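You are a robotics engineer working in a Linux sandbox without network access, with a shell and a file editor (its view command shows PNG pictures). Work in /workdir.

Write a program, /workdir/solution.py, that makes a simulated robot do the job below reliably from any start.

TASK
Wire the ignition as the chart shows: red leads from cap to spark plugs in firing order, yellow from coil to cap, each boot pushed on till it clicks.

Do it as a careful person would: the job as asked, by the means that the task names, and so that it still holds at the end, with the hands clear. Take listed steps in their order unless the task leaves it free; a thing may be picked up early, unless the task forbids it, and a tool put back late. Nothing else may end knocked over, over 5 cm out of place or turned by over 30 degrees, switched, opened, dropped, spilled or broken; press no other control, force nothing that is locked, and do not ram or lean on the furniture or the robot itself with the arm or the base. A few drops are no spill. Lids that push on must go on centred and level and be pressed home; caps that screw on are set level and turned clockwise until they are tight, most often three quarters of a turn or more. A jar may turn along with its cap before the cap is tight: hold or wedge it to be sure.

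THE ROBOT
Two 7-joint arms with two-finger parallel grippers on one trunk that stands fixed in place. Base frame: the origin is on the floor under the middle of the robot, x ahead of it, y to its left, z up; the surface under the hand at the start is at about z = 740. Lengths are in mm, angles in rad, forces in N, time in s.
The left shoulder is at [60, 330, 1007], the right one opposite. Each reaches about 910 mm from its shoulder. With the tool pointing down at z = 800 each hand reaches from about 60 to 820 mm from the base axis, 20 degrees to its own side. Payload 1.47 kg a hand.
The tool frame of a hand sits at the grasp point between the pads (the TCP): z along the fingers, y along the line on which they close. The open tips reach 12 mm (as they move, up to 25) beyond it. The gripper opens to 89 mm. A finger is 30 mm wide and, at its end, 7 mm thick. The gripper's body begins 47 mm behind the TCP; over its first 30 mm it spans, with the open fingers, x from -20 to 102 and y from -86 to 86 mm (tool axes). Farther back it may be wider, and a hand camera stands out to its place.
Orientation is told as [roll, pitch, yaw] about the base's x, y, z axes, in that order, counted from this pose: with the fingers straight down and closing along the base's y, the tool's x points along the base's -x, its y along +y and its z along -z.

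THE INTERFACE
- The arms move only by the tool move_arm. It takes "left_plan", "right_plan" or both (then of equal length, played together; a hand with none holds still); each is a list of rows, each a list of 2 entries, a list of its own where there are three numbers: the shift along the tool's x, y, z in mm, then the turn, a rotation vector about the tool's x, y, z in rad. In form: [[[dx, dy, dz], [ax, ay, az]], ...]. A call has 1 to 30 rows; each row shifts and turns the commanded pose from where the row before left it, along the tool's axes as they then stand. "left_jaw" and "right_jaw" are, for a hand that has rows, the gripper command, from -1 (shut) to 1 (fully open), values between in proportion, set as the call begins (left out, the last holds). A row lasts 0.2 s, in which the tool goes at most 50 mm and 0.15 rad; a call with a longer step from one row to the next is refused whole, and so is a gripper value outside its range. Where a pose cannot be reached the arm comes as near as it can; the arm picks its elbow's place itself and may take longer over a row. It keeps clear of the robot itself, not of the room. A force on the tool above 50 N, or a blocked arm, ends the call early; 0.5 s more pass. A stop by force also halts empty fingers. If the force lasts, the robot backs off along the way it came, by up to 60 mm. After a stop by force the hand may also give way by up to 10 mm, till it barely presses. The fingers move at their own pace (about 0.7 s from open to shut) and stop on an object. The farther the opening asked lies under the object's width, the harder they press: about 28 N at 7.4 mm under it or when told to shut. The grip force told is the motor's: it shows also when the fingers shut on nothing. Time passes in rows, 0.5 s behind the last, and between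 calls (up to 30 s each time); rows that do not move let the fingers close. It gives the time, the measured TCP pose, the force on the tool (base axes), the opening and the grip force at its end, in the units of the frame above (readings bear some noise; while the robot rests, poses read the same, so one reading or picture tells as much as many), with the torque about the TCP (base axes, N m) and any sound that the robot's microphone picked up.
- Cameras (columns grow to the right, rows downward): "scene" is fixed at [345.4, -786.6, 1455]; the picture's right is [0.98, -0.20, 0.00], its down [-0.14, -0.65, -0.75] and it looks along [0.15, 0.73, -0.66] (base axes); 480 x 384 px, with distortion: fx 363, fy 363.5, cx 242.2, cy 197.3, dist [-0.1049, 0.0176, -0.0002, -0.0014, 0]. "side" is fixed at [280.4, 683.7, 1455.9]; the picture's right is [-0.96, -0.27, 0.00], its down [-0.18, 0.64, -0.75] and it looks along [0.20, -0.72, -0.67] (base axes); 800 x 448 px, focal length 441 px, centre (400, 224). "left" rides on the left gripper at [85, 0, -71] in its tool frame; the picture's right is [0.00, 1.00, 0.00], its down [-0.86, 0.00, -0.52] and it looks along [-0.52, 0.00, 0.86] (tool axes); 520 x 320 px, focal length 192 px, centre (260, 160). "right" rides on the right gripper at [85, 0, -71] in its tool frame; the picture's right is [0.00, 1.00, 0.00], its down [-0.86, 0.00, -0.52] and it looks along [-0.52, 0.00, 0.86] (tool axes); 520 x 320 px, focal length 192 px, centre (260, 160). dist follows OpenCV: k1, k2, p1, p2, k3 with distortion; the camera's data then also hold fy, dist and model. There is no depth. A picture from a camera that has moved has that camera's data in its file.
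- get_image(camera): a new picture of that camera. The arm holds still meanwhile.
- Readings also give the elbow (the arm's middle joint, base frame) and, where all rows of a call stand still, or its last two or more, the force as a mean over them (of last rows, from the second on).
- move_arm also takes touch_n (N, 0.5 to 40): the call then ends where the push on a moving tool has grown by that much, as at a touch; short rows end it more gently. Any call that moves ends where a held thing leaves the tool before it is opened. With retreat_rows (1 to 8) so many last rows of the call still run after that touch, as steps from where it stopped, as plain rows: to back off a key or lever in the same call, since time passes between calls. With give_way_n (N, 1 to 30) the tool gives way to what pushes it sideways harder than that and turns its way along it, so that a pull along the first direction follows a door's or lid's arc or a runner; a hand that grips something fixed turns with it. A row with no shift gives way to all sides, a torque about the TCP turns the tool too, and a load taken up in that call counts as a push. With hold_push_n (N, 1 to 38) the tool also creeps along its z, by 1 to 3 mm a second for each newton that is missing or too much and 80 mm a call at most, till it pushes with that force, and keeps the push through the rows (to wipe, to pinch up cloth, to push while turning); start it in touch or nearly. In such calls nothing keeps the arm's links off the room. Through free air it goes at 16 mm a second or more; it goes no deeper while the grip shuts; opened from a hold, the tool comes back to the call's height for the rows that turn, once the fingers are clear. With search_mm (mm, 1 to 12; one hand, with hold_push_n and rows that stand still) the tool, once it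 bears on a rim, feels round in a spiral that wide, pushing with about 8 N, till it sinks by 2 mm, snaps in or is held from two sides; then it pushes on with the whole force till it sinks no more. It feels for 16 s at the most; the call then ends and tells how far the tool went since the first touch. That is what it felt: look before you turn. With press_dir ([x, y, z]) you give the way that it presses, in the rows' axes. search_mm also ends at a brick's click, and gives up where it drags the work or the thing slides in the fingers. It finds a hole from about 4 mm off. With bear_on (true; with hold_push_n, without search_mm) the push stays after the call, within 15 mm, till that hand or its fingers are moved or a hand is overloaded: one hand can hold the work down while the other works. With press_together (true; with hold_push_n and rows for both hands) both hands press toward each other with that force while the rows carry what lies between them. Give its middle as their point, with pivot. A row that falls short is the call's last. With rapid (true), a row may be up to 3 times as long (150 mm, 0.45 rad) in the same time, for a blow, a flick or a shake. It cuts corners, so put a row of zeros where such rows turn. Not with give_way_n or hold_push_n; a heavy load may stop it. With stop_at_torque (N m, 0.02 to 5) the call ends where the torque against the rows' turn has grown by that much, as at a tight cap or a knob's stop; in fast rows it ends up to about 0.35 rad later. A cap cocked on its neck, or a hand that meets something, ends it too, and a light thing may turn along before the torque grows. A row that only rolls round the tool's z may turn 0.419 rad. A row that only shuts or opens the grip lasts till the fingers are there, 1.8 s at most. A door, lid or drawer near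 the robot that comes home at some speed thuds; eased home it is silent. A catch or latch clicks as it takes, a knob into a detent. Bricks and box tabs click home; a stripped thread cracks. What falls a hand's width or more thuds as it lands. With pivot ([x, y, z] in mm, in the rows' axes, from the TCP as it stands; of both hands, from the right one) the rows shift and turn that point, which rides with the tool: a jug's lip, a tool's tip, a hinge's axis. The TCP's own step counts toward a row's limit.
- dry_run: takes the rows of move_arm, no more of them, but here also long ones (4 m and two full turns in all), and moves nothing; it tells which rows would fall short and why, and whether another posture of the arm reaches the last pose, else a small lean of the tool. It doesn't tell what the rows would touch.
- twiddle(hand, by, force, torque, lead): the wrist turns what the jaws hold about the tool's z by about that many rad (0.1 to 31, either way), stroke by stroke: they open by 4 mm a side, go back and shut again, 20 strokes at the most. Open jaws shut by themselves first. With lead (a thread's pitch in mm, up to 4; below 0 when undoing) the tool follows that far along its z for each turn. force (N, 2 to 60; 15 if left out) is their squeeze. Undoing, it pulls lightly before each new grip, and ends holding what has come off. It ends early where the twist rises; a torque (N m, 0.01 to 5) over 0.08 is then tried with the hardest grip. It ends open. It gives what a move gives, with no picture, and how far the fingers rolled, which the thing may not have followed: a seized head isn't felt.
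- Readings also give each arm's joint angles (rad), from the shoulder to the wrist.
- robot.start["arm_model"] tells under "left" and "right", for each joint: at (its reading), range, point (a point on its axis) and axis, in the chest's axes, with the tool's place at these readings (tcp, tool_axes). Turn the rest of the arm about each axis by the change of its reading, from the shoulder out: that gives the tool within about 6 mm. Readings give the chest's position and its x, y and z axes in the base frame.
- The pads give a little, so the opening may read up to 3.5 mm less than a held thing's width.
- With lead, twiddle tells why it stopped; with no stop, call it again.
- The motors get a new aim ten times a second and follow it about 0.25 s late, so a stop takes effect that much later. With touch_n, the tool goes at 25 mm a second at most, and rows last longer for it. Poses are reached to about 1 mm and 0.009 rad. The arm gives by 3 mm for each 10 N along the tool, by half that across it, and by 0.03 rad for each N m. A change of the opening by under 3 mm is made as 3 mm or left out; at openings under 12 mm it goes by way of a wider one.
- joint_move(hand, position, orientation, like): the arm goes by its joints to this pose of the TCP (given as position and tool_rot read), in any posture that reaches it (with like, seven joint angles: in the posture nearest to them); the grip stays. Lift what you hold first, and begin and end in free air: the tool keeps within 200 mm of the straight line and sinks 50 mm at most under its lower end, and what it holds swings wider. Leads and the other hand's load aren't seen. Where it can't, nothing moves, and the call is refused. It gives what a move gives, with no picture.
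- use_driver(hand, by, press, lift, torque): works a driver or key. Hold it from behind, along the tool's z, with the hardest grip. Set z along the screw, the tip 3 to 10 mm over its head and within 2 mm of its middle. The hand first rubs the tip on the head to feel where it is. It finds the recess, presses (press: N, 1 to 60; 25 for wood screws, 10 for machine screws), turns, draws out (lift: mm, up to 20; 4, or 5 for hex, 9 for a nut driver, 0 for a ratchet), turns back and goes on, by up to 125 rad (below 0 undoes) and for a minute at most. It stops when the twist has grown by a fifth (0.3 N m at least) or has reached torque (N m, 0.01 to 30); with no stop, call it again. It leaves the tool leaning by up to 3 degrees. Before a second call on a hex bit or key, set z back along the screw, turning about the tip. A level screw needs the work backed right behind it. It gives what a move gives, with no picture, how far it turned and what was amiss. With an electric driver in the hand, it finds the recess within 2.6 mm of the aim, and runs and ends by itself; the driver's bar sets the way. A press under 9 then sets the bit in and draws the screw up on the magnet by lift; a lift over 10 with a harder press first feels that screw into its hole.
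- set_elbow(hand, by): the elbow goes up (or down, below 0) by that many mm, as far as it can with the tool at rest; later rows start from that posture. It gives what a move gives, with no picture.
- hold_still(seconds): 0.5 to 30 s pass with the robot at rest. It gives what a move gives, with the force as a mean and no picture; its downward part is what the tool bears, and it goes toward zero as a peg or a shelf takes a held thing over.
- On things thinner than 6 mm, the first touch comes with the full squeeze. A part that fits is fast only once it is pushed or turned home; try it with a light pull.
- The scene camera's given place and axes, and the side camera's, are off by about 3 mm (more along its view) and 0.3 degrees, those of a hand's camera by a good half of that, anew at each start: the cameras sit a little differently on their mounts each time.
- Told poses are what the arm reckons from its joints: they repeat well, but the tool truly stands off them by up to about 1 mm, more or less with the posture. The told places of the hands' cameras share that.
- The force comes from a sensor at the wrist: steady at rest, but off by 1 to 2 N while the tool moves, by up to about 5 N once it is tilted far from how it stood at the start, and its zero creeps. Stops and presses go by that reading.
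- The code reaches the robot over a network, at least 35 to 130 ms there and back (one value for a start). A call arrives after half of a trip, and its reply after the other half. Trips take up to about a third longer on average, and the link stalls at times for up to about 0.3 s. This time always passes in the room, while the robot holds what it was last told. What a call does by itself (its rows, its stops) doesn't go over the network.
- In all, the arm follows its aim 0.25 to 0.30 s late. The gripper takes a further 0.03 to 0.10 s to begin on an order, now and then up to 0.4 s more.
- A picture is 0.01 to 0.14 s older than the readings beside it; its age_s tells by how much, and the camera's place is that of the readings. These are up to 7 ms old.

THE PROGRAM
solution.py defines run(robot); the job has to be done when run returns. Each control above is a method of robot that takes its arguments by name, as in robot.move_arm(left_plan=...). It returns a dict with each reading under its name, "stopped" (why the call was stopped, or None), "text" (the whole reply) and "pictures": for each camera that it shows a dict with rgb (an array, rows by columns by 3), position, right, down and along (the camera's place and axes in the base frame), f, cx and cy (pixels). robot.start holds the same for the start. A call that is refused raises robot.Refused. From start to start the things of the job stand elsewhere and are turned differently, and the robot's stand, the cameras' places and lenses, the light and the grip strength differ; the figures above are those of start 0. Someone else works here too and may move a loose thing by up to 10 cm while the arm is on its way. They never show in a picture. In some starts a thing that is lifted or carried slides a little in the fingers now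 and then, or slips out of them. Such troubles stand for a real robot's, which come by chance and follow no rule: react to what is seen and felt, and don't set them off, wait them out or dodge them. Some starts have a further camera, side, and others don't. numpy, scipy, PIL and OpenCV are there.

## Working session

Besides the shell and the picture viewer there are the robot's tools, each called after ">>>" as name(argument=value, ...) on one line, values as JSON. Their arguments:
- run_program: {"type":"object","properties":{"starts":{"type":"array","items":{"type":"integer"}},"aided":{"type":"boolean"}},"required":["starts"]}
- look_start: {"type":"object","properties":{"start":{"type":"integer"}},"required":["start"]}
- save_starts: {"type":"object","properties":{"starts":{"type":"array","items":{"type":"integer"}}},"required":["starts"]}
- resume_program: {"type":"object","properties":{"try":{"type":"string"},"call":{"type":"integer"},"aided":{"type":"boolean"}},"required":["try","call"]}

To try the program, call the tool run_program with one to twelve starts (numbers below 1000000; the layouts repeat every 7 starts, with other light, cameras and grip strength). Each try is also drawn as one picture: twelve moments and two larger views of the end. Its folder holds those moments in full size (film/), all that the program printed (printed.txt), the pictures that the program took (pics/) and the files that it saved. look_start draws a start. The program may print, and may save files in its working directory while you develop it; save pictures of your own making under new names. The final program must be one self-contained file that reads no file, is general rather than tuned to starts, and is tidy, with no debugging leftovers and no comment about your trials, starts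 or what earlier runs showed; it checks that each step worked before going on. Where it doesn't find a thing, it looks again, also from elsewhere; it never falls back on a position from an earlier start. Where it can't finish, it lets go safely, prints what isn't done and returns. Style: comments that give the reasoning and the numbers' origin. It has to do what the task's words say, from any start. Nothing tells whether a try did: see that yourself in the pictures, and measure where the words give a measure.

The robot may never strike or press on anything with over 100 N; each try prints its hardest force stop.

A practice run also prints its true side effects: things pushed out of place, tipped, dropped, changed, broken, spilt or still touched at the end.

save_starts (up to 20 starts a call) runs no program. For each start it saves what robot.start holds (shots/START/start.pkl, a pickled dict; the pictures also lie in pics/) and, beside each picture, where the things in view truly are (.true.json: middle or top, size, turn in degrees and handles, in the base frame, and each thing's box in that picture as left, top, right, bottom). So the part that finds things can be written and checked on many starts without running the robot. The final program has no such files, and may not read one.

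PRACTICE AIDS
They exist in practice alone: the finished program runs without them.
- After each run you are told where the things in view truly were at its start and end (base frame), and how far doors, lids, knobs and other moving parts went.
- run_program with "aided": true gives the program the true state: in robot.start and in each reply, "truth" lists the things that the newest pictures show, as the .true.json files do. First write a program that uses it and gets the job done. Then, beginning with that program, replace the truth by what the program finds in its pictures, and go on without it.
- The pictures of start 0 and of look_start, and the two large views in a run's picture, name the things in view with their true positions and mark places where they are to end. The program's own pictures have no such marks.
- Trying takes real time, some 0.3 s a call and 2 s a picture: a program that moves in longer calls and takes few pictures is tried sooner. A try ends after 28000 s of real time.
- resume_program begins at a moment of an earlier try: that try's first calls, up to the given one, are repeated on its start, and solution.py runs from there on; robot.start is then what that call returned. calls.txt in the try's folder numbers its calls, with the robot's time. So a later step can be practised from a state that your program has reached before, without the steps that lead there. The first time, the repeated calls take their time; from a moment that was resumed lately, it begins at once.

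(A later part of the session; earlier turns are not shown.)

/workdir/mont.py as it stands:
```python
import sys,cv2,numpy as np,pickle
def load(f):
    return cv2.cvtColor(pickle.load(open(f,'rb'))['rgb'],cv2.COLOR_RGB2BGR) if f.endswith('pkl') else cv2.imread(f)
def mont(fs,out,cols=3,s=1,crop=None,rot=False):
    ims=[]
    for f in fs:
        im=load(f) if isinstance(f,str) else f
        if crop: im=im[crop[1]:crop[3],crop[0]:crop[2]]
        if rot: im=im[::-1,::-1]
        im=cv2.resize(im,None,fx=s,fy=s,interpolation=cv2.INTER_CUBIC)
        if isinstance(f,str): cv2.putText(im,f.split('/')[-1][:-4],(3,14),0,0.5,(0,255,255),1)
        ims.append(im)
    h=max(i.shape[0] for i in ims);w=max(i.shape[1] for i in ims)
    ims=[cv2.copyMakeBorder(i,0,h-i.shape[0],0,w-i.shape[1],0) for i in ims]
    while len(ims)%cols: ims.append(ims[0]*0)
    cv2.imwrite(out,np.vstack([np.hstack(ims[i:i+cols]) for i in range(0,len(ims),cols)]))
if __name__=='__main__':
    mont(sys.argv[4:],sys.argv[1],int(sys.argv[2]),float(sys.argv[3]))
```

View /workdir/v/a.png

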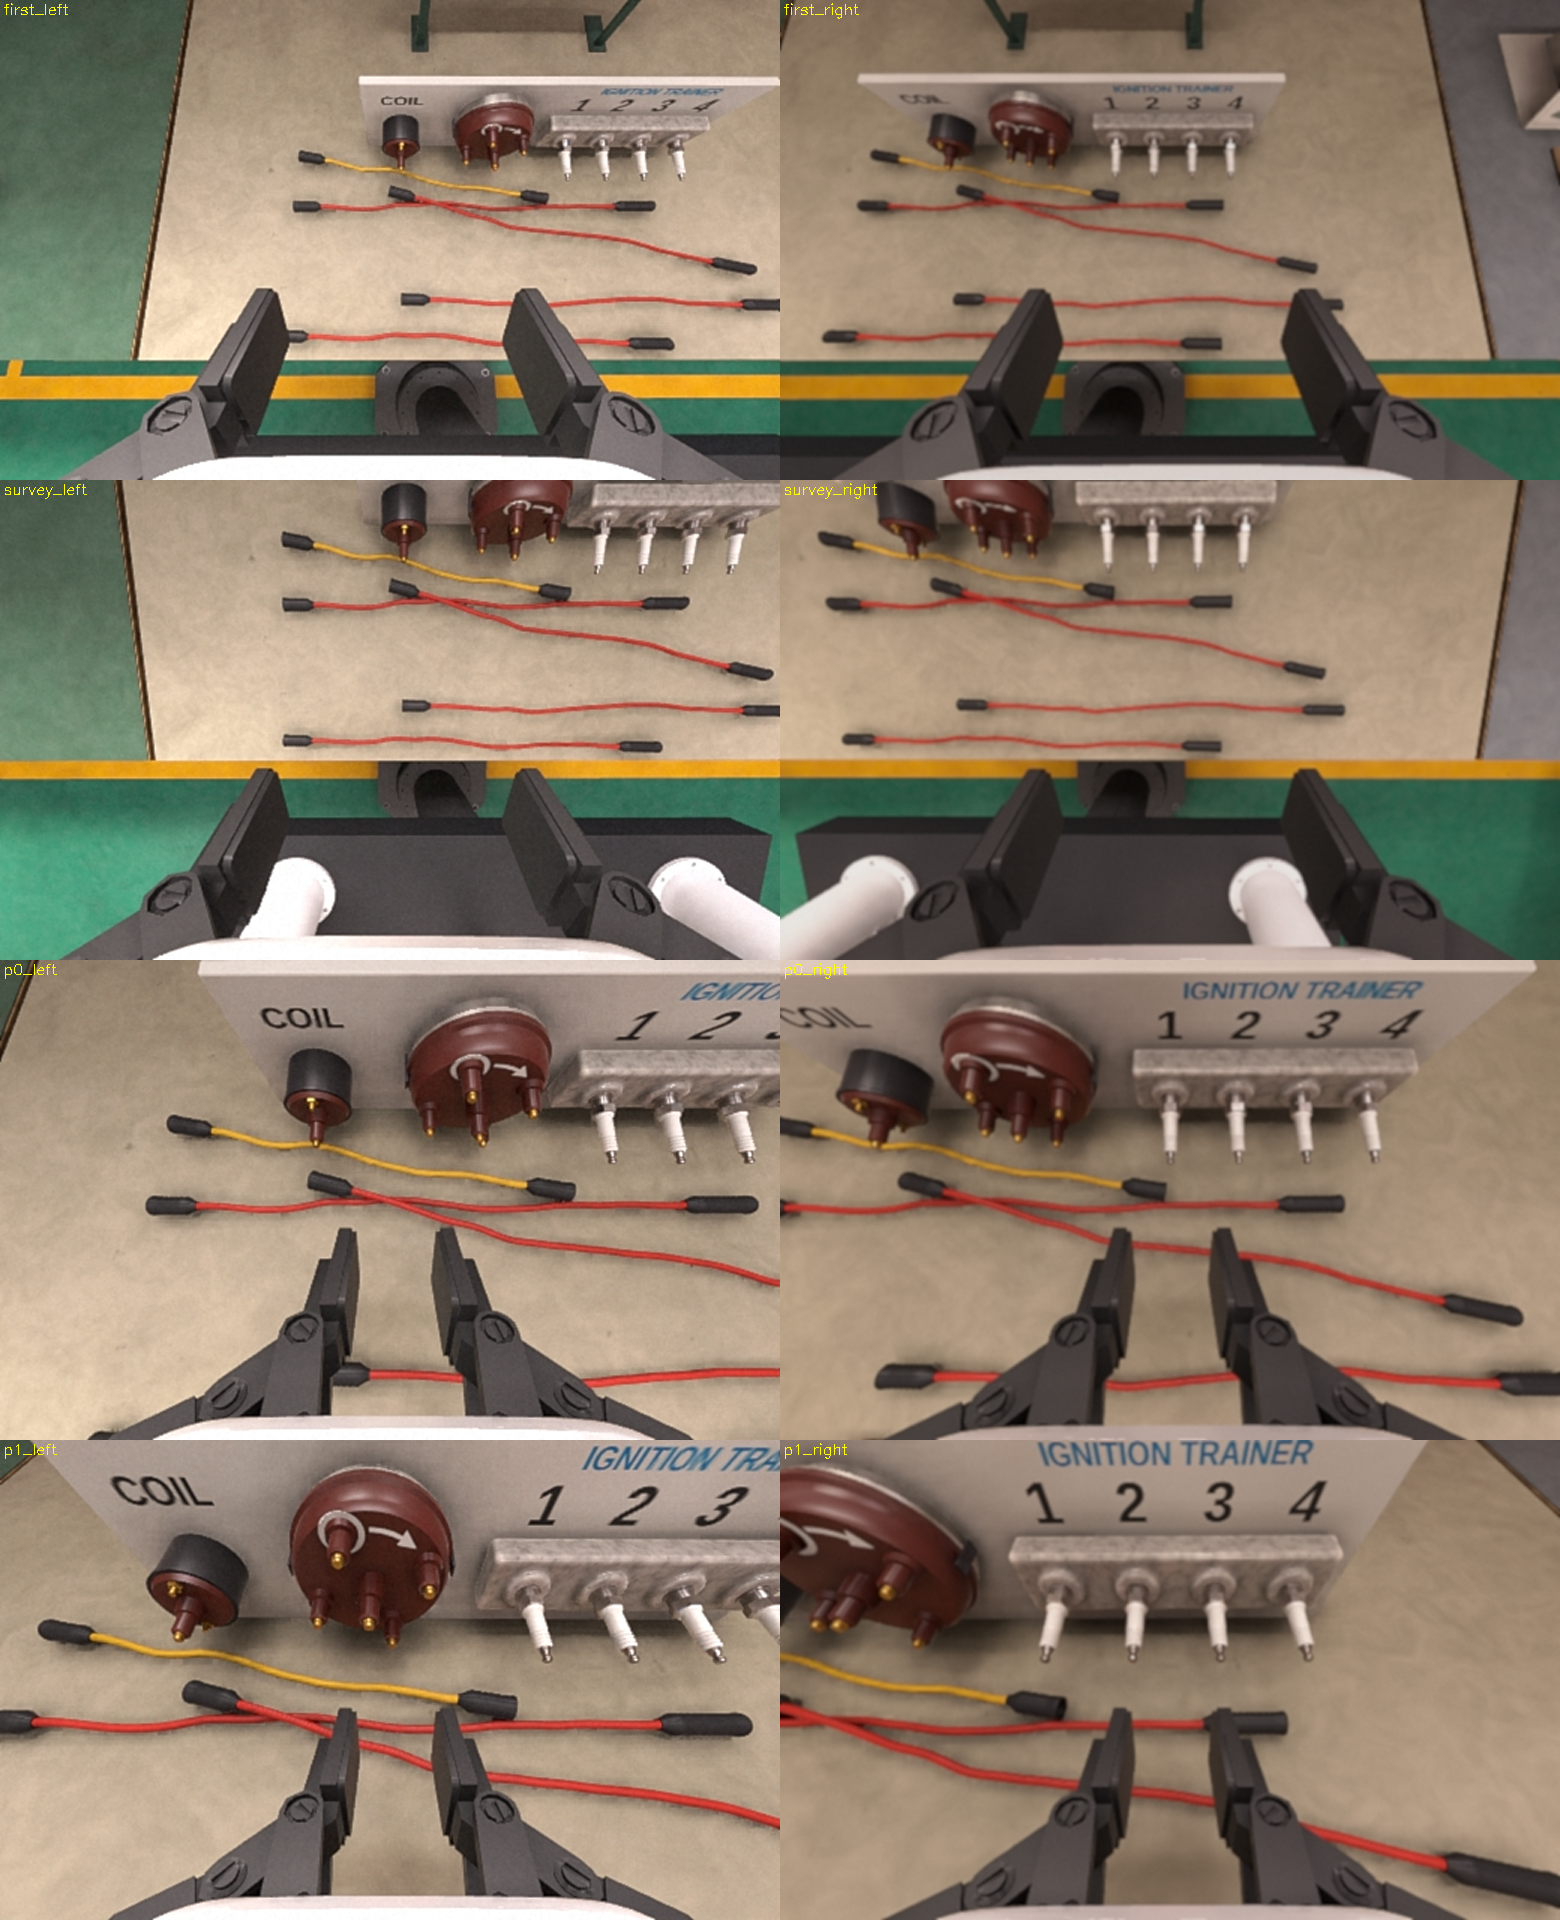

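```bash
cd /workdir; python3 - <<'E'
from mont import *
fs=[]
for k in range(12):
    for h in ('left','right'):
        fs.append(load(f'runs/008_start{k}/survey_{h}.pkl')[:200])
mont(fs,'v/a.png',4,0.95)
fs=[]
for k in range(12):
    for h in ('p1_left','p1_right'):
        fs.append(load(f'runs/008_start{k}/{h}.pkl')[:200])
mont(fs,'v/b.png',4,0.95)
E
```

```text
(no output)
```

View /workdir/v/a.png

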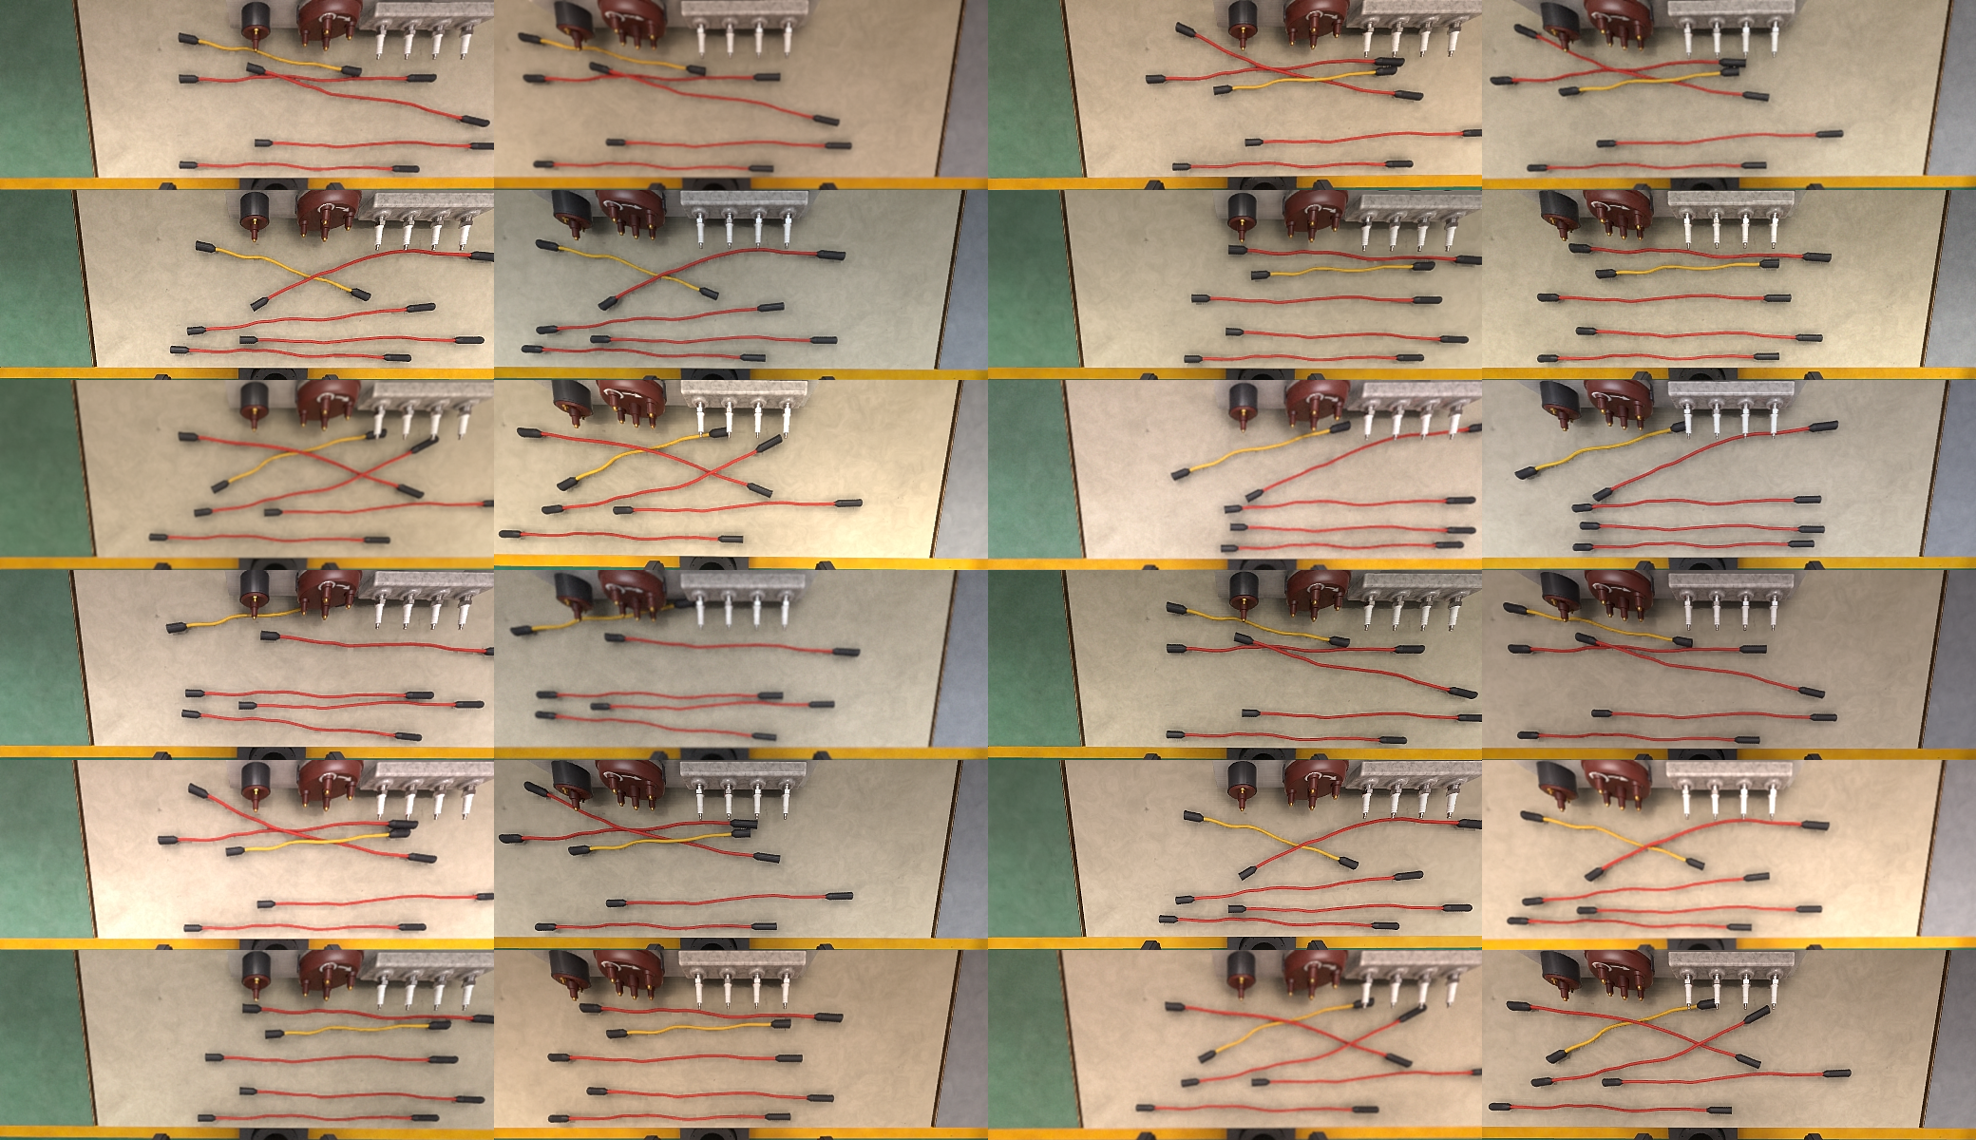

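View /workdir/v/b.png

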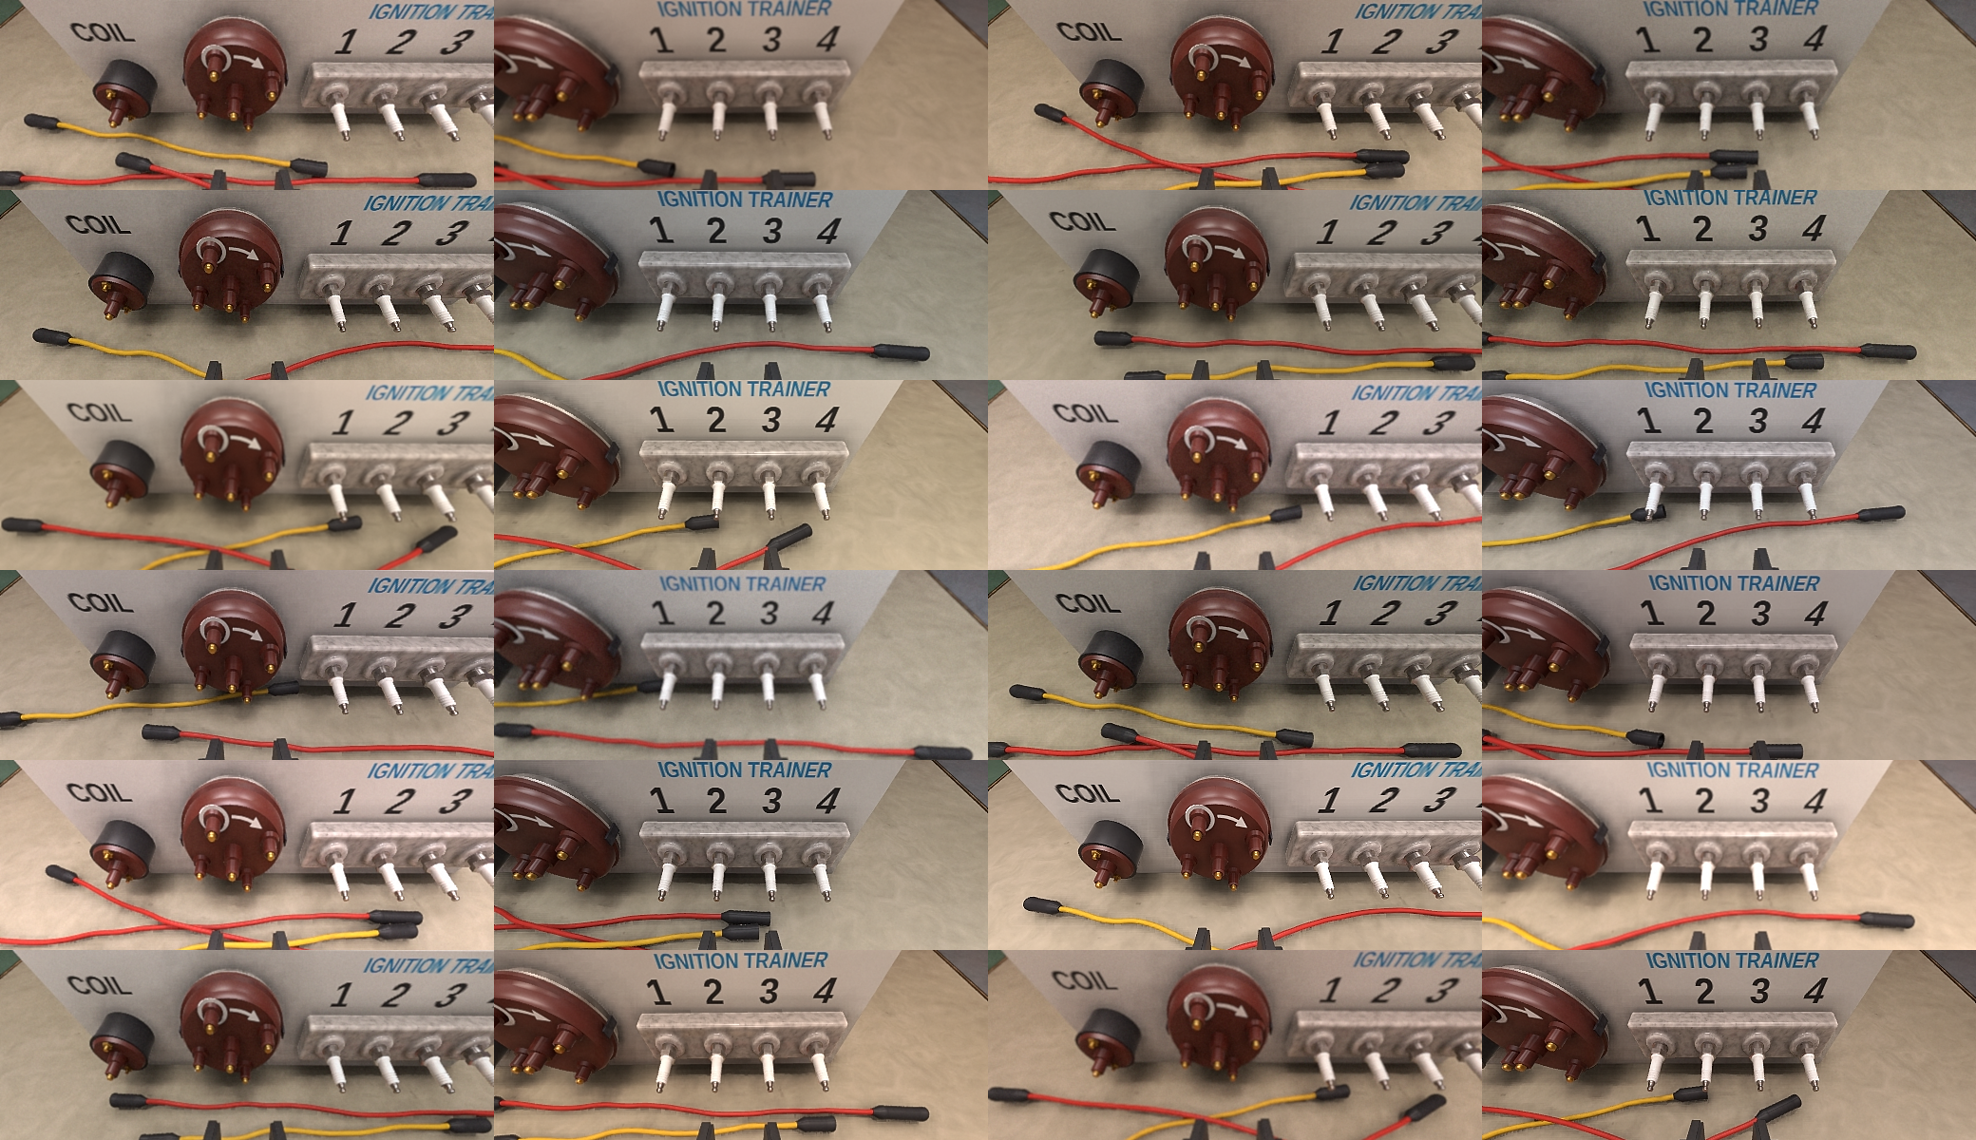

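```bash
cd /workdir; ls runs/008_start0/pics | head -20; cat runs/008_start0/pics/$(ls runs/008_start0/pics | grep json | tail -1) | cut -c1-700; python3 - <<'E'
import pickle,numpy as np
for k in range(12):
    p=pickle.load(open(f'runs/008_start{k}/first_left.pkl','rb'))
    T=[t for t in p['truth'] if 'boot' not in t['name'] and 'lead' not in t['name']]
    if k==0:
        for t in T: print({a:b for a,b in t.items() if a not in('box','boxes')})
        print({k:v for k,v in p.items() if k not in('rgb','truth','state')})
    print(k,[(t['name'][:8],t['centre'],t.get('yaw')) for t in T if t['name'][:4] in('dist','igni','trai','pane','coil')], p['f'],p['cx'],p['cy'])
E
```

```text
000_left.json
000_left.png
000_right.json
000_right.png
000_scene.json
000_scene.png
000_side.json
000_side.png
005_left.json
005_left.png
007_right.json
007_right.png
009_left.json
009_left.png
010_right.json
010_right.png
014_left.json
014_left.png
016_left.json
016_left.png
{"position": [451.1, -170.5, 958.4], "right": [0.0002, -1.0, -0.001], "down": [-0.8751, 0.0004, -0.484], "along": [0.484, 0.001, -0.8751], "f": 192.2, "cx": 260.0, "cy": 160.0, "age_s": 0.047}
{'position': array([ 385.1,  170.4, 1199.6]), 'right': array([ 3.0e-04, -1.0e+00,  5.2e-03]), 'down': array([-0.9819, -0.0012, -0.1894]), 'along': array([ 0.1893, -0.0051, -0.9819]), 'f': 192.2, 'cx': 260.0, 'cy': 160.0, 'age_s': 0.029}
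0 [] 192.2 260.0 160.0
1 [] 192.2 260.0 160.0
2 [] 192.2 260.0 160.0
3 [] 192.2 260.0 160.0
4 [] 192.2 260.0 160.0
5 [] 192.2 260.0 160.0
6 [] 192.2 260.0 160.0
7 [] 192.2 260.0 160.0
8 [] 192.2 260.0 160.0
9 [] 192.2 260.0 160.0
10 [] 192.2 260.0 160.0
11 [] 192.2 260.0 160.0
```

```bash
cd /workdir; python3 - <<'E'
from mont import *
fs=[]
for k in (0,3,6):
    for h in ('left','right'):
        a=np.maximum(load(f'runs/008_start{k}/p0_{h}.pkl'),load(f'runs/008_start{k}/p1_{h}.pkl'))
        fs.append(a[168:260,195:325])
mont(fs,'v/a.png',3,4.5)
E
```

```text
(no output)
```

View /workdir/v/a.png

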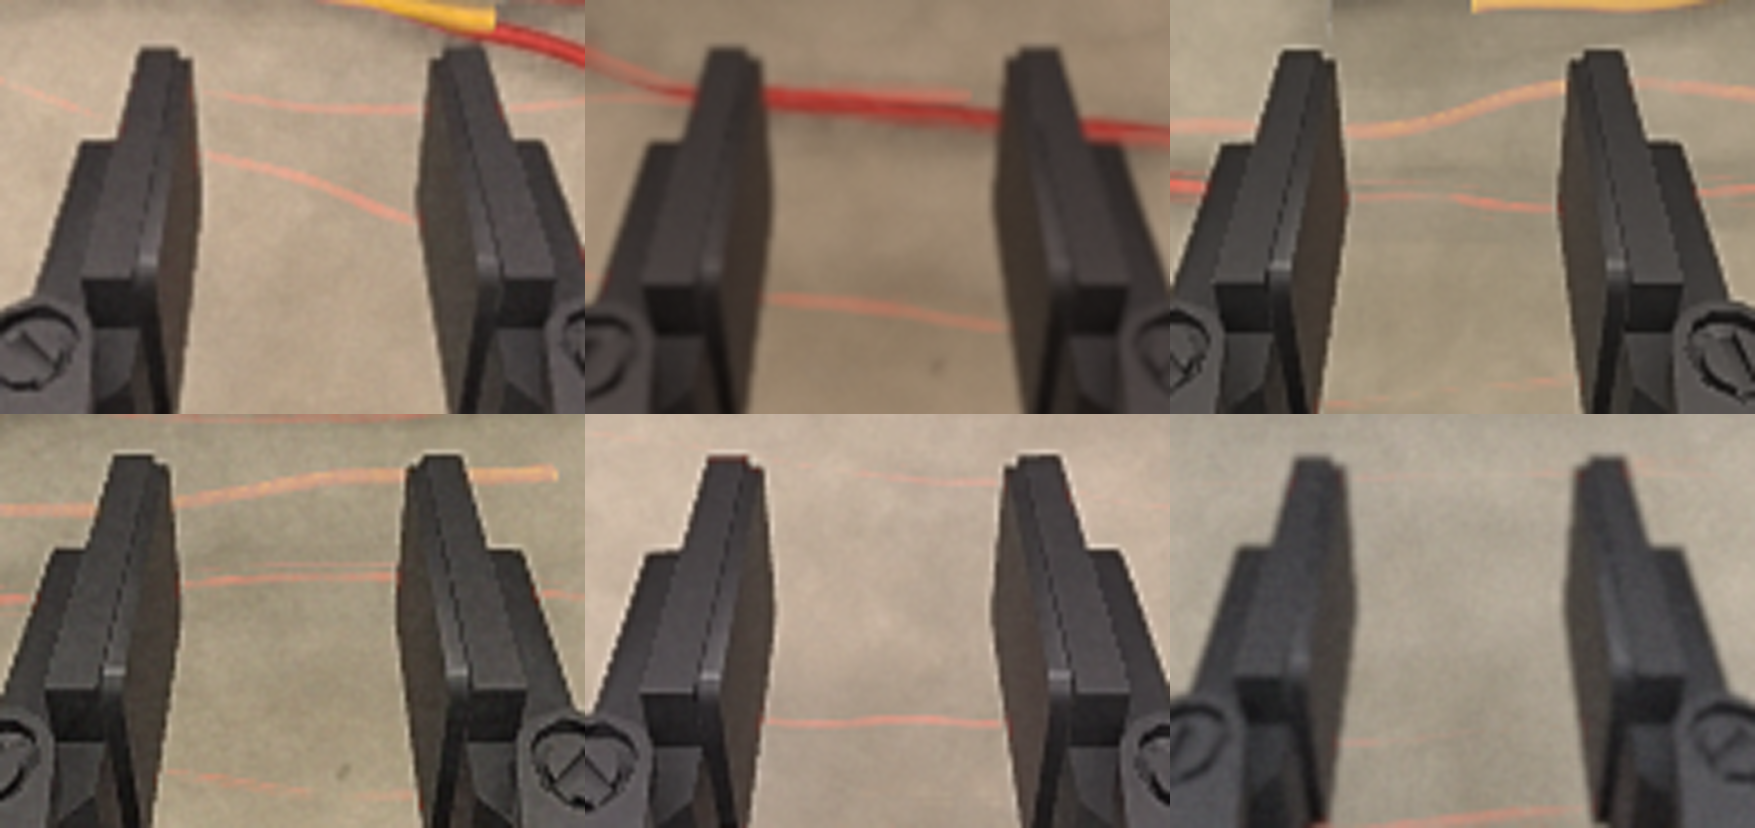

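```bash
mkdir -p /workdir/src; cd /workdir/src; cat > a_base.py <<'E'
"""Wires the ignition trainer: four red leads from cap to plugs, the yellow one from cap to coil.

The chart reads "Firing order 1-3-4-2, clockwise from the white mark. Long boots go on the plugs."
The hand cameras find the panel and trace the leads on the table. Boots that lie badly are first
dragged into the open. Then one boot at a time is gripped from above and behind and pushed on
until it clicks. Lengths are in mm, forces in N and angles in degrees, in the base frame.
"""
import itertools
from dataclasses import dataclass

import cv2
import numpy as np
from scipy.optimize import minimize
from scipy.spatial import cKDTree
from scipy.spatial.transform import Rotation

FIRING_ORDER = (1, 3, 4, 2)
TABLE_Z = 740.0                                 # from the robot's description; grips feel for it
UP = np.array([0.0, 0.0, 1.0])

# Sizes of the leads, measured on the parts. A boot is a tube with a 9 mm cone toward its cable.
BOOT_LENGTH = {'short': 44.0, 'long': 62.0}
BOOT_RADIUS = {'short': 9.5, 'long': 9.0}
BOOT_DEPTH = {'short': 20.0, 'long': 39.0}      # how far a seated boot covers its terminal
CONE = 9.0
CABLE_RADIUS = 3.5
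CABLE_LENGTH = {'red': 476.0, 'yellow': 326.0}  # what shows between the two boots


class Trouble(Exception):
    """A step that could not be done; the message says which."""


def unit(v):
    v = np.asarray(v, float)
    return v / np.maximum(np.linalg.norm(v, axis=-1, keepdims=True), 1e-9)


def heading(yaw):
    """Level unit vector(s) at this yaw."""
    a = np.radians(yaw)
    return np.stack([np.cos(a), np.sin(a), np.zeros_like(a)], -1)


def yaw_of(v):
    return np.degrees(np.arctan2(v[..., 1], v[..., 0]))


def wrap(angle):
    return (angle + 180.0) % 360.0 - 180.0


def grid(*axes):
    """All combinations of the axes' values, one to a row."""
    return np.stack(np.meshgrid(*axes, indexing='ij'), -1).reshape(-1, len(axes))


def blur(image, sigma):
    return cv2.GaussianBlur(image, (0, 0), sigma)


def lookup(image, u, v, outside=0.0):
    """Bilinear values of an image at any array of pixel places."""
    count = u.size
    places = np.zeros((2, -(-count // 1024) * 1024), np.float32)    # remap takes no very long rows
    places[0, :count], places[1, :count] = u.ravel(), v.ravel()
    values = cv2.remap(image, places[0].reshape(-1, 1024), places[1].reshape(-1, 1024),
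                       cv2.INTER_LINEAR, borderValue=(outside,) * 3)
    return values.reshape((-1,) + image.shape[2:])[:count].reshape(u.shape + image.shape[2:])


# ---------------------------------------------------------------------------------- pictures

class View:
    """A hand camera's picture, with colours taken relative to the table's own."""

    FINGER_ROW = 176        # the finger tips reach up to this row of the picture

    def __init__(self, picture, side_shift=0.0):
        self.axes = np.array([picture['right'], picture['down'], picture['along']], float)
        self.position = np.array(picture['position'], float) + side_shift * self.axes[0]
        self.f = picture['f']
        self.centre = np.array([picture['cx'], picture['cy']]) - 0.5
        rgb = np.asarray(picture['rgb'], np.float32)
        spots = grid(np.arange(310, 600, 8.0), np.arange(-500, 500, 8.0), [TABLE_Z])
        spots = spots[self.sees(spots)]
        table = self.at(rgb, spots) if len(spots) > 50 else rgb[:self.FINGER_ROW].reshape(-1, 3)
        self.rgb = rgb / np.maximum(np.median(table, axis=0), 1).astype(np.float32)

    def project(self, points):
        local = (points - self.position) @ self.axes.T
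        pixel = self.f * local[..., :2] / np.maximum(local[..., 2:], 1.0) + self.centre
        return pixel[..., 0], pixel[..., 1]

    def ray(self, u, v):
        return unit(np.append((np.array([u, v]) - self.centre) / self.f, 1.0) @ self.axes)

    def at(self, image, points, outside=0.0):
        return lookup(image, *self.project(points), outside)

    def sees(self, points):
        """Which points lie in the picture and above its fingers."""
        u, v = self.project(points)
        return (u > 1) & (u < self.rgb.shape[1] - 2) & (v > 1) & (v < self.FINGER_ROW)


def camera_side_shift(pictures):
    """How far a hand camera sits to the right of its told place, from where the fingers mirror.

    Of pictures from different poses the brightest value of each pixel is kept, which wipes out
    dark things behind the fingers. The rows used show the pads, about 108 mm from the lens.
    """
    red = np.max([np.asarray(p['rgb'], np.float32)[180:215, :, 0] for p in pictures], axis=0)
    edges = np.abs(cv2.Sobel(blur(red, 1.0), cv2.CV_32F, 1, 0))
    rows, offsets = np.meshgrid(np.arange(edges.shape[0]), np.arange(10, 60, 0.5))
    middle = pictures[0]['cx'] - 0.5
    shifts = np.arange(-12, 12, 0.1)
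    match = [np.sum(lookup(edges, middle + s - offsets, rows) * lookup(edges, middle + s + offsets, rows))
             for s in shifts]
    return -shifts[np.argmax(match)] * 108.0 / pictures[0]['f']

E
cat > b_panel.py <<'E'

# ---------------------------------------------------------------------------------- the panel

@dataclass
class Socket:
    name: str
    tip: np.ndarray         # the terminal's free end
    boot: str               # the kind of boot that belongs on it
    colour: str
    filled: bool = False


class Panel:
    """The trainer's place. Its own frame has the origin on the table under the tip of the cap's
    middle tower, x along the terminals into the panel, and y to the left. The sizes were measured
    on the trainer; its place, its turn and the turn of the cap come from the pictures."""

    CAP_HEIGHT, TOWER_CIRCLE, TOWER_X, CAP_FACE_X = 85.0, 38.0, 12.0, 37.5
    COIL = np.array([8.0, 130.0, 65.0])
    PLUGS = np.array([[-8.0, -115.0 - 56.0 * k, 64.0] for k in range(4)])   # numbered from the cap
    BRASS = 2.6             # a brass terminal shows brightest this far behind its end

    # Boxes (low corner, high corner) round all that is fixed: board, head, plugs, cap, coil.
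    SOLIDS = np.array([
        [(88, -336, 0), (105, 188, 150)],
        [(48, -314, 40), (88, -84, 90)],
        [(-8, -291, 56), (48, -107, 72)],
        [(36, -56, 30), (88, 56, 140)],
        [(11, -42, 43), (36, 42, 127)],
        [(-1, -7, 78), (36, 7, 92)],
        [(36, 104, 39), (88, 156, 91)],
        [(7, 123, 58), (36, 137, 72)],
    ], float)

    def __init__(self, x, y, yaw, z=TABLE_Z, mark=0.0):
        self.origin = np.array([x, y, z], float)
        self.yaw, self.mark = yaw, mark
        self.axes = np.array([heading(yaw), heading(yaw + 90.0), UP])

    def world(self, local):
        return self.origin + np.asarray(local, float) @ self.axes

    def local(self, points):
        return (points - self.origin) @ self.axes.T

    def towers(self):
        """The outer towers' tips in the panel's frame, clockwise from the marked one."""
        a = np.radians(self.mark - 90.0 * np.arange(4))
        return np.stack([np.full(4, self.TOWER_X), self.TOWER_CIRCLE * np.sin(a),
                         self.CAP_HEIGHT + self.TOWER_CIRCLE * np.cos(a)], -1)

    def brass_tips(self):
        tips = np.vstack([self.towers(), [0, 0, self.CAP_HEIGHT], self.COIL])
        return self.world(tips + [self.BRASS, 0, 0])

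    def plug_score(self, view):
        """How well the plugs' white insulators (x from 1 to 37, 10 wide) stand out where they should."""
        axis = self.PLUGS[:, None] + np.outer([13, 19, 25, 31], [1, 0, 0])

        def white(points):
            return view.at(view.white, self.world(points))

        sides = white(axis + [0, 3, 0]) + white(axis - [0, 3, 0]) - white(axis + [0, 8, 0]) - white(axis - [0, 8, 0])
        ends = white(self.PLUGS + [11.5, 0, 0]) - white(self.PLUGS + [3.0, 0, 0])
        return float(np.sum((sides.mean(1) / 2 + ends / 2) * view.sees(self.world(self.PLUGS))))

    def brass_score(self, view):
        tips = self.brass_tips()
        return float(np.sum(view.at(view.brass, tips) * view.sees(tips)))


def add_panel_maps(view):
    """Maps of what marks the panel: white porcelain, and brass spots about 6 mm wide."""
    red, green, blue = cv2.split(view.rgb)
    view.white = blur(np.minimum(red, blue), 0.7)
    yellow = green - blue + 0.3 * green
    size = 2.5 * view.f / (view.position[2] - TABLE_Z - Panel.CAP_HEIGHT)
    view.brass = 4.0 * (blur(yellow, 0.7 * size) - blur(yellow, 1.8 * size))


def spot_panel(view):
    """A first guess of the panel from afar, or None: the cap is the one thick dark red thing."""
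    add_panel_maps(view)
    red, green, _ = cv2.split(blur(view.rgb, 1.0))
    capish = ((red > 1.35 * green) & (red < 1.0)).astype(np.uint8)
    capish = cv2.morphologyEx(capish, cv2.MORPH_CLOSE, np.ones((3, 3), np.uint8))
    capish = cv2.morphologyEx(capish, cv2.MORPH_OPEN, np.ones((9, 9), np.uint8))
    count, _, stats, middles = cv2.connectedComponentsWithStats(capish)
    best, best_score = None, 1.0
    for k in sorted(range(1, count), key=lambda k: -stats[k, cv2.CC_STAT_AREA])[:3]:
        ray = view.ray(*middles[k])
        cap = view.position + ray * (TABLE_Z + Panel.CAP_HEIGHT - view.position[2]) / ray[2]
        for yaw, dx, dy in grid(np.arange(-30, 31, 1.5), np.arange(-66, -33, 6), np.arange(-12, 13, 4)):
            panel = Panel(*(cap + dx * heading(yaw) + dy * heading(yaw + 90))[:2], yaw)
            score = panel.plug_score(view)
            if score > best_score:
                best, best_score = panel, score
    return best


def fit_panel(guess, views):
    """The panel that best explains close pictures of it, or None if it does not show in them."""
    for view in views:
        add_panel_maps(view)

    def cost(p):
        panel = Panel(*p)
        return -sum(panel.plug_score(view) + panel.brass_score(view) for view in views)

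    # The towers repeat every quarter turn; which one bears the mark is settled afterwards.
    starts = grid(guess.origin[0] + np.arange(-9, 10, 3), guess.origin[1] + np.arange(-6, 7, 3),
                  [guess.yaw], [TABLE_Z], np.arange(0, 90, 7.5))
    fits = [minimize(cost, p, method='Nelder-Mead',
                     options={'initial_simplex': np.vstack([p, p + np.diag([2, 2, 1, 2, 4])]), 'xatol': 0.03})
            for p in sorted(starts, key=cost)[:4]]
    panel = Panel(*min(fits, key=lambda fit: fit.fun).x)

    # The mark is a white ring of 11 mm radius on the cap's face, round the foot of one tower.
    a = np.radians(np.arange(0, 360, 10))
    ring = np.stack([np.full(len(a), Panel.CAP_FACE_X - Panel.TOWER_X), 11 * np.sin(a), 11 * np.cos(a)], -1)
    rings = panel.world(panel.towers()[:, None] + ring)
    whiteness = sum(np.median(view.at(view.white, rings), axis=1) for view in views)
    first, second = np.argsort(-whiteness)[:2]
    panel.mark -= 90.0 * first
    panel.info = (whiteness.round(2), [round(panel.plug_score(v), 2) for v in views], [round(panel.brass_score(v), 2) for v in views])
    return panel

E
cat > /workdir/dev.py <<'E'
import glob,pickle,json,sys,time,os
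exec(''.join(open(f).read() for f in sorted(glob.glob('/workdir/src/[a-y]_*.py'))))
from mont import mont
np.set_printoptions(precision=1,suppress=True,linewidth=160)
def pk(k,n): return pickle.load(open(f'/workdir/runs/008_start{k}/{n}.pkl','rb'))
def png(f):
    p=json.load(open(f[:-4]+'.json'));p['rgb']=cv2.imread(f)[...,::-1].copy();return p
def show(view,s=3,crop=None):
    im=np.clip(view.rgb[...,::-1]*150,0,255).astype('u1');return cv2.resize(im,None,fx=s,fy=s,interpolation=cv2.INTER_CUBIC)
def dots(im,view,P,s=3,col=(0,255,0),r=2):
    u,v=view.project(np.asarray(P).reshape(-1,3))
    for a,b in zip(u,v): cv2.circle(im,(int(round((a+.5)*s-.5)),int(round((b+.5)*s-.5))),r,col,-1)
def setup(k):
    sh={h:camera_side_shift([pk(k,'p0_'+h),pk(k,'p1_'+h)]) for h in('left','right')}
    return sh
E
cd /workdir; cat > t1.py <<'E'
from dev import *
ims=[]
for k in range(12):
    t=time.time();sh=setup(k)
    g=spot_panel(View(pk(k,'first_right'),sh['right']));t1=time.time()-t
    V={n+h:View(pk(k,n+'_'+h),sh[h]) for n in('p0','p1') for h in sh}
    P=fit_panel(g,list(V.values()))
    L=fit_panel(g,[V['p0left'],V['p1left']]);R=fit_panel(g,[V['p0right'],V['p1right']])
    f=lambda p:np.r_[p.origin,p.yaw,wrap(p.mark)]
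    print(k,np.array(list(sh.values())),f(g)[[0,1,3]],f(P),'L',f(L)-f(P),'R',f(R)-f(P),'%.1f %.1f'%(t1,time.time()-t))
    print('      ',P.info)
    if k in(0,4):
        for n in('p1left','p1right'):
            im=show(V[n]);dots(im,V[n],P.brass_tips());dots(im,V[n],P.world(P.PLUGS));dots(im,V[n],P.world(P.PLUGS+[9,0,0]));ims.append(im[100:480,250:1250])
mont(ims,'v/a.png',2)
E
python3 t1.py
```

```text
Traceback (most recent call last):
  File "/workdir/t1.py", line 5, in <module>
    g=spot_panel(View(pk(k,'first_right'),sh['right']));t1=time.time()-t
                 ~~~~^^^^^^^^^^^^^^^^^^^^^^^^^^^^^^^^^
  File "<string>", line 86, in __init__
  File "<string>", line 104, in sees
AttributeError: 'View' object has no attribute 'rgb'
```

View /workdir/v/a.png

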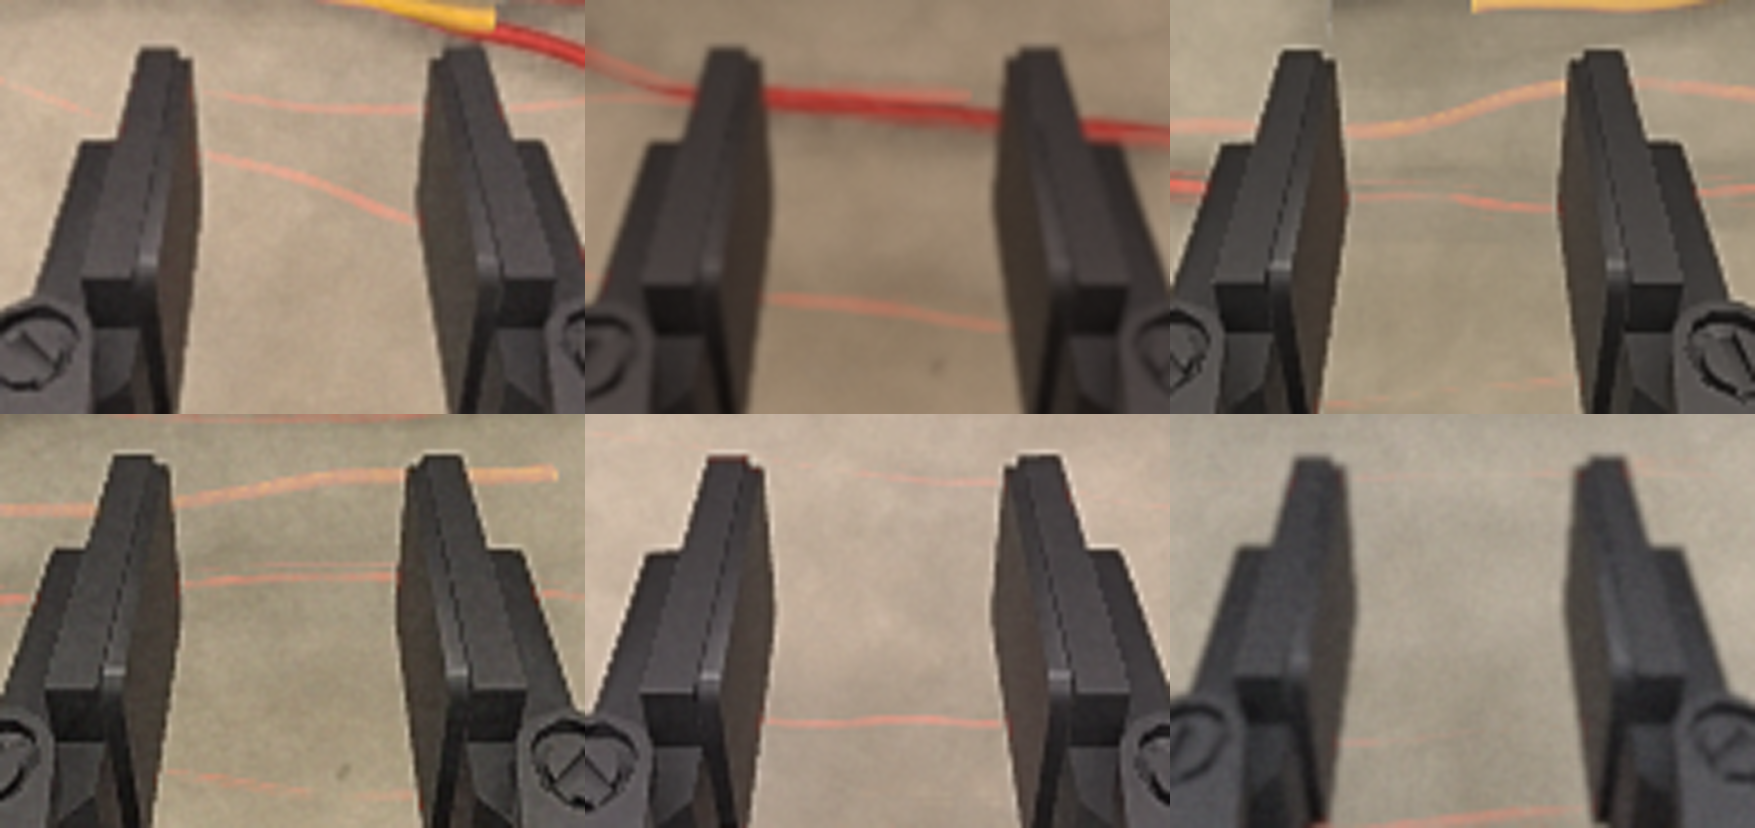

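```bash
cd /workdir; python3 - <<'E'
s=open('src/a_base.py').read()
s=s.replace("""        rgb = np.asarray(picture['rgb'], np.float32)
        spots""","""        rgb = np.asarray(picture['rgb'], np.float32)
        self.width = rgb.shape[1]
        spots""").replace("self.rgb.shape[1] - 2","self.width - 2")
open('src/a_base.py','w').write(s)
E
python3 - <<'E'
from dev import *
for k in range(0,12,3):
  for h in('left','right'):
    p=pk(k,'p1_'+h);st=p['state'];R=Rotation.from_euler('xyz',st[h+'_tool_rot']).as_matrix()@np.diag([-1.,1,-1])
    print(R.T@(p['position']-st[h+'_position']),(R.T@p['along']).round(3).tolist(),st[h+'_finger_gap'])
E
python3 t1.py
```

```text
[ 84.7  -0.2 -71.8] [-0.516, 0.001, 0.857] 32.4
[ 84.3  -0.1 -71.8] [-0.516, 0.001, 0.857] 31.9
[ 85.7   0.1 -70.6] [-0.517, 0.001, 0.856] 31.5
[ 85.3  -0.8 -70.5] [-0.517, 0.001, 0.856] 31.5
[ 85.4  -0.6 -70.8] [-0.518, 0.001, 0.856] 31.7
[ 85.2  -0.5 -70.7] [-0.517, -0.002, 0.856] 31.7
[ 84.9   0.3 -72. ] [-0.519, -0.0, 0.855] 31.7
[ 84.6   0.  -71.7] [-0.518, 0.0, 0.856] 31.7
0 [-2.4 -0.8] [567.5  24.1  -1.5] [558.8  25.2 741.2   0.8  22. ] L [ 0.3 -0.3 -0.9 -0.1  0. ] R [-0.2 -0.4  1.   0.1  0.3] 1.1 3.2
       (array([2.5, 0.8, 0.7, 0.8], dtype=float32), [2.22, 3.08, 3.1, 4.72], [4.77, 4.68, 4.5, 3.66])
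1 [-2.   0.3] [573.4  23.4  -3. ] [575.6  26.5 743.1  -3.7  -2.7] L [-13.8  -2.5  -3.7   4.1  24.4] R [-0.3 -0.1 -1.3  0.5 -8.4] 1.0 3.4
       (array([2.4, 0.8, 0.6, 0.9], dtype=float32), [2.11, 2.94, 2.67, 4.33], [-0.33, 0.62, 1.42, 0.08])
2 [0.3 1.1] [564.2  21.5   0. ] [558.7  24.8 741.4   0.5  21.5] L [-0.3 -0.4 -1.1 -0.1  0.4] R [ 0.1 -0.4  2.  -0.7  0.4] 1.1 3.3
       (array([2. , 0.7, 0.7, 0.7], dtype=float32), [2.48, 3.0, 3.62, 5.28], [4.24, 4.37, 4.24, 3.1])
3 [1.4 0.6] [575.6  25.8  -3. ] [581.1  27.  741.2  -3.8  -7.5] L [-20.2  -1.3  -1.1   4.5  29.2] R [-2.1 -0.   0.2  0.2 -3.6] 1.1 3.4
       (array([1.1, 2.6, 0.9, 0.7], dtype=float32), [1.93, 3.7, 2.63, 5.3], [-0.23, 0.99, 2.2, 0.14])
4 [0.3 0.7] [572.4  22.7  -3. ] [561.2  24.8 740.4   0.5  22. ] L [-0.8 -0.2  0.1  0.4  0.1] R [ 0.1 -1.   1.4 -0.2 -0.1] 1.0 3.2
       (array([2.8, 0.8, 0.7, 0.8], dtype=float32), [2.2, 3.15, 3.01, 4.91], [4.29, 4.63, 5.04, 3.51])
5 [ 0.3 -0.4] [575.2  26.1  -3. ] [579.1  27.7 742.3  -4.6  -5.4] L [-20.2  -2.8  -1.2   5.2  27.4] R [-0.9 -0.1 -1.9  1.3 -5.1] 1.1 3.2
       (array([1.1, 2.5, 0.9, 0.7], dtype=float32), [1.72, 2.89, 2.02, 4.05], [0.19, 0.93, 1.44, 0.13])
6 [-0.8  0.3] [583.3  83.5  -4.5] [572.2  83.5 741.6  -2.6  29.3] L [ 18.   -0.4   0.4  -4.3 -12.5] R [  5.2   0.2  -4.3  -0.4 -21.9] 1.0 3.3
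       (array([2.3, 1.6, 0.9, 1.3], dtype=float32), [1.94, 2.3, 2.54, 3.26], [0.33, 0.55, 0.34, 0.57])
7 [-0.4  0.3] [551.7  25.1   3. ] [559.4  26.1 739.9   0.3  22. ] L [-0.4  0.1  0.1  0.1  0. ] R [-0.5 -1.1  1.4  0.   0. ] 1.1 3.4
       (array([2.6, 0.7, 0.6, 0.7], dtype=float32), [2.48, 3.48, 3.66, 5.19], [4.42, 4.39, 4.62, 3.51])
8 [-0.8  0.4] [565.   24.4   0. ] [558.8  24.5 741.8   0.4  21.8] L [ 0.5 -0.4 -0.1  0.9 -0.4] R [-0.   0.1  0.  -0.1  0.1] 1.1 3.4
       (array([2.5, 0.7, 0.7, 0.7], dtype=float32), [1.53, 3.75, 2.04, 5.43], [4.49, 4.87, 4.83, 3.52])
9 [ 0.6 -0.7] [570.7  25.9  -3. ] [559.4  25.6 741.    0.9  21.8] L [ 0.7 -0.5 -1.  -0.1  0.5] R [-0.5  0.3  0.4 -0.6 -0.1] 1.1 3.5
       (array([2.5, 0.8, 0.7, 0.8], dtype=float32), [2.12, 2.41, 3.05, 3.17], [4.07, 4.32, 4.0, 3.26])
10 [1.1 1.1] [572.3  23.   -3. ] [577.1  25.5 742.7  -4.9  -4.7] L [-17.6  -3.1  -2.9   5.   26.4] R [-1.5 -0.3 -1.5  1.4 -8.8] 1.1 3.4
       (array([1.1, 2.6, 0.9, 0.7], dtype=float32), [1.97, 2.88, 2.68, 4.12], [0.06, 0.74, 1.67, 0.08])
11 [1.6 0.3] [559.   25.3   1.5] [558.9  24.3 742.5   0.4  21.8] L [-0.1 -0.3  0.8  0.1  0. ] R [ 1.2  2.  -2.1 -0.1  0.1] 1.1 3.4
       (array([2.5, 0.8, 0.7, 0.8], dtype=float32), [1.88, 3.19, 2.85, 5.01], [3.93, 4.33, 4.63, 3.42])
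```

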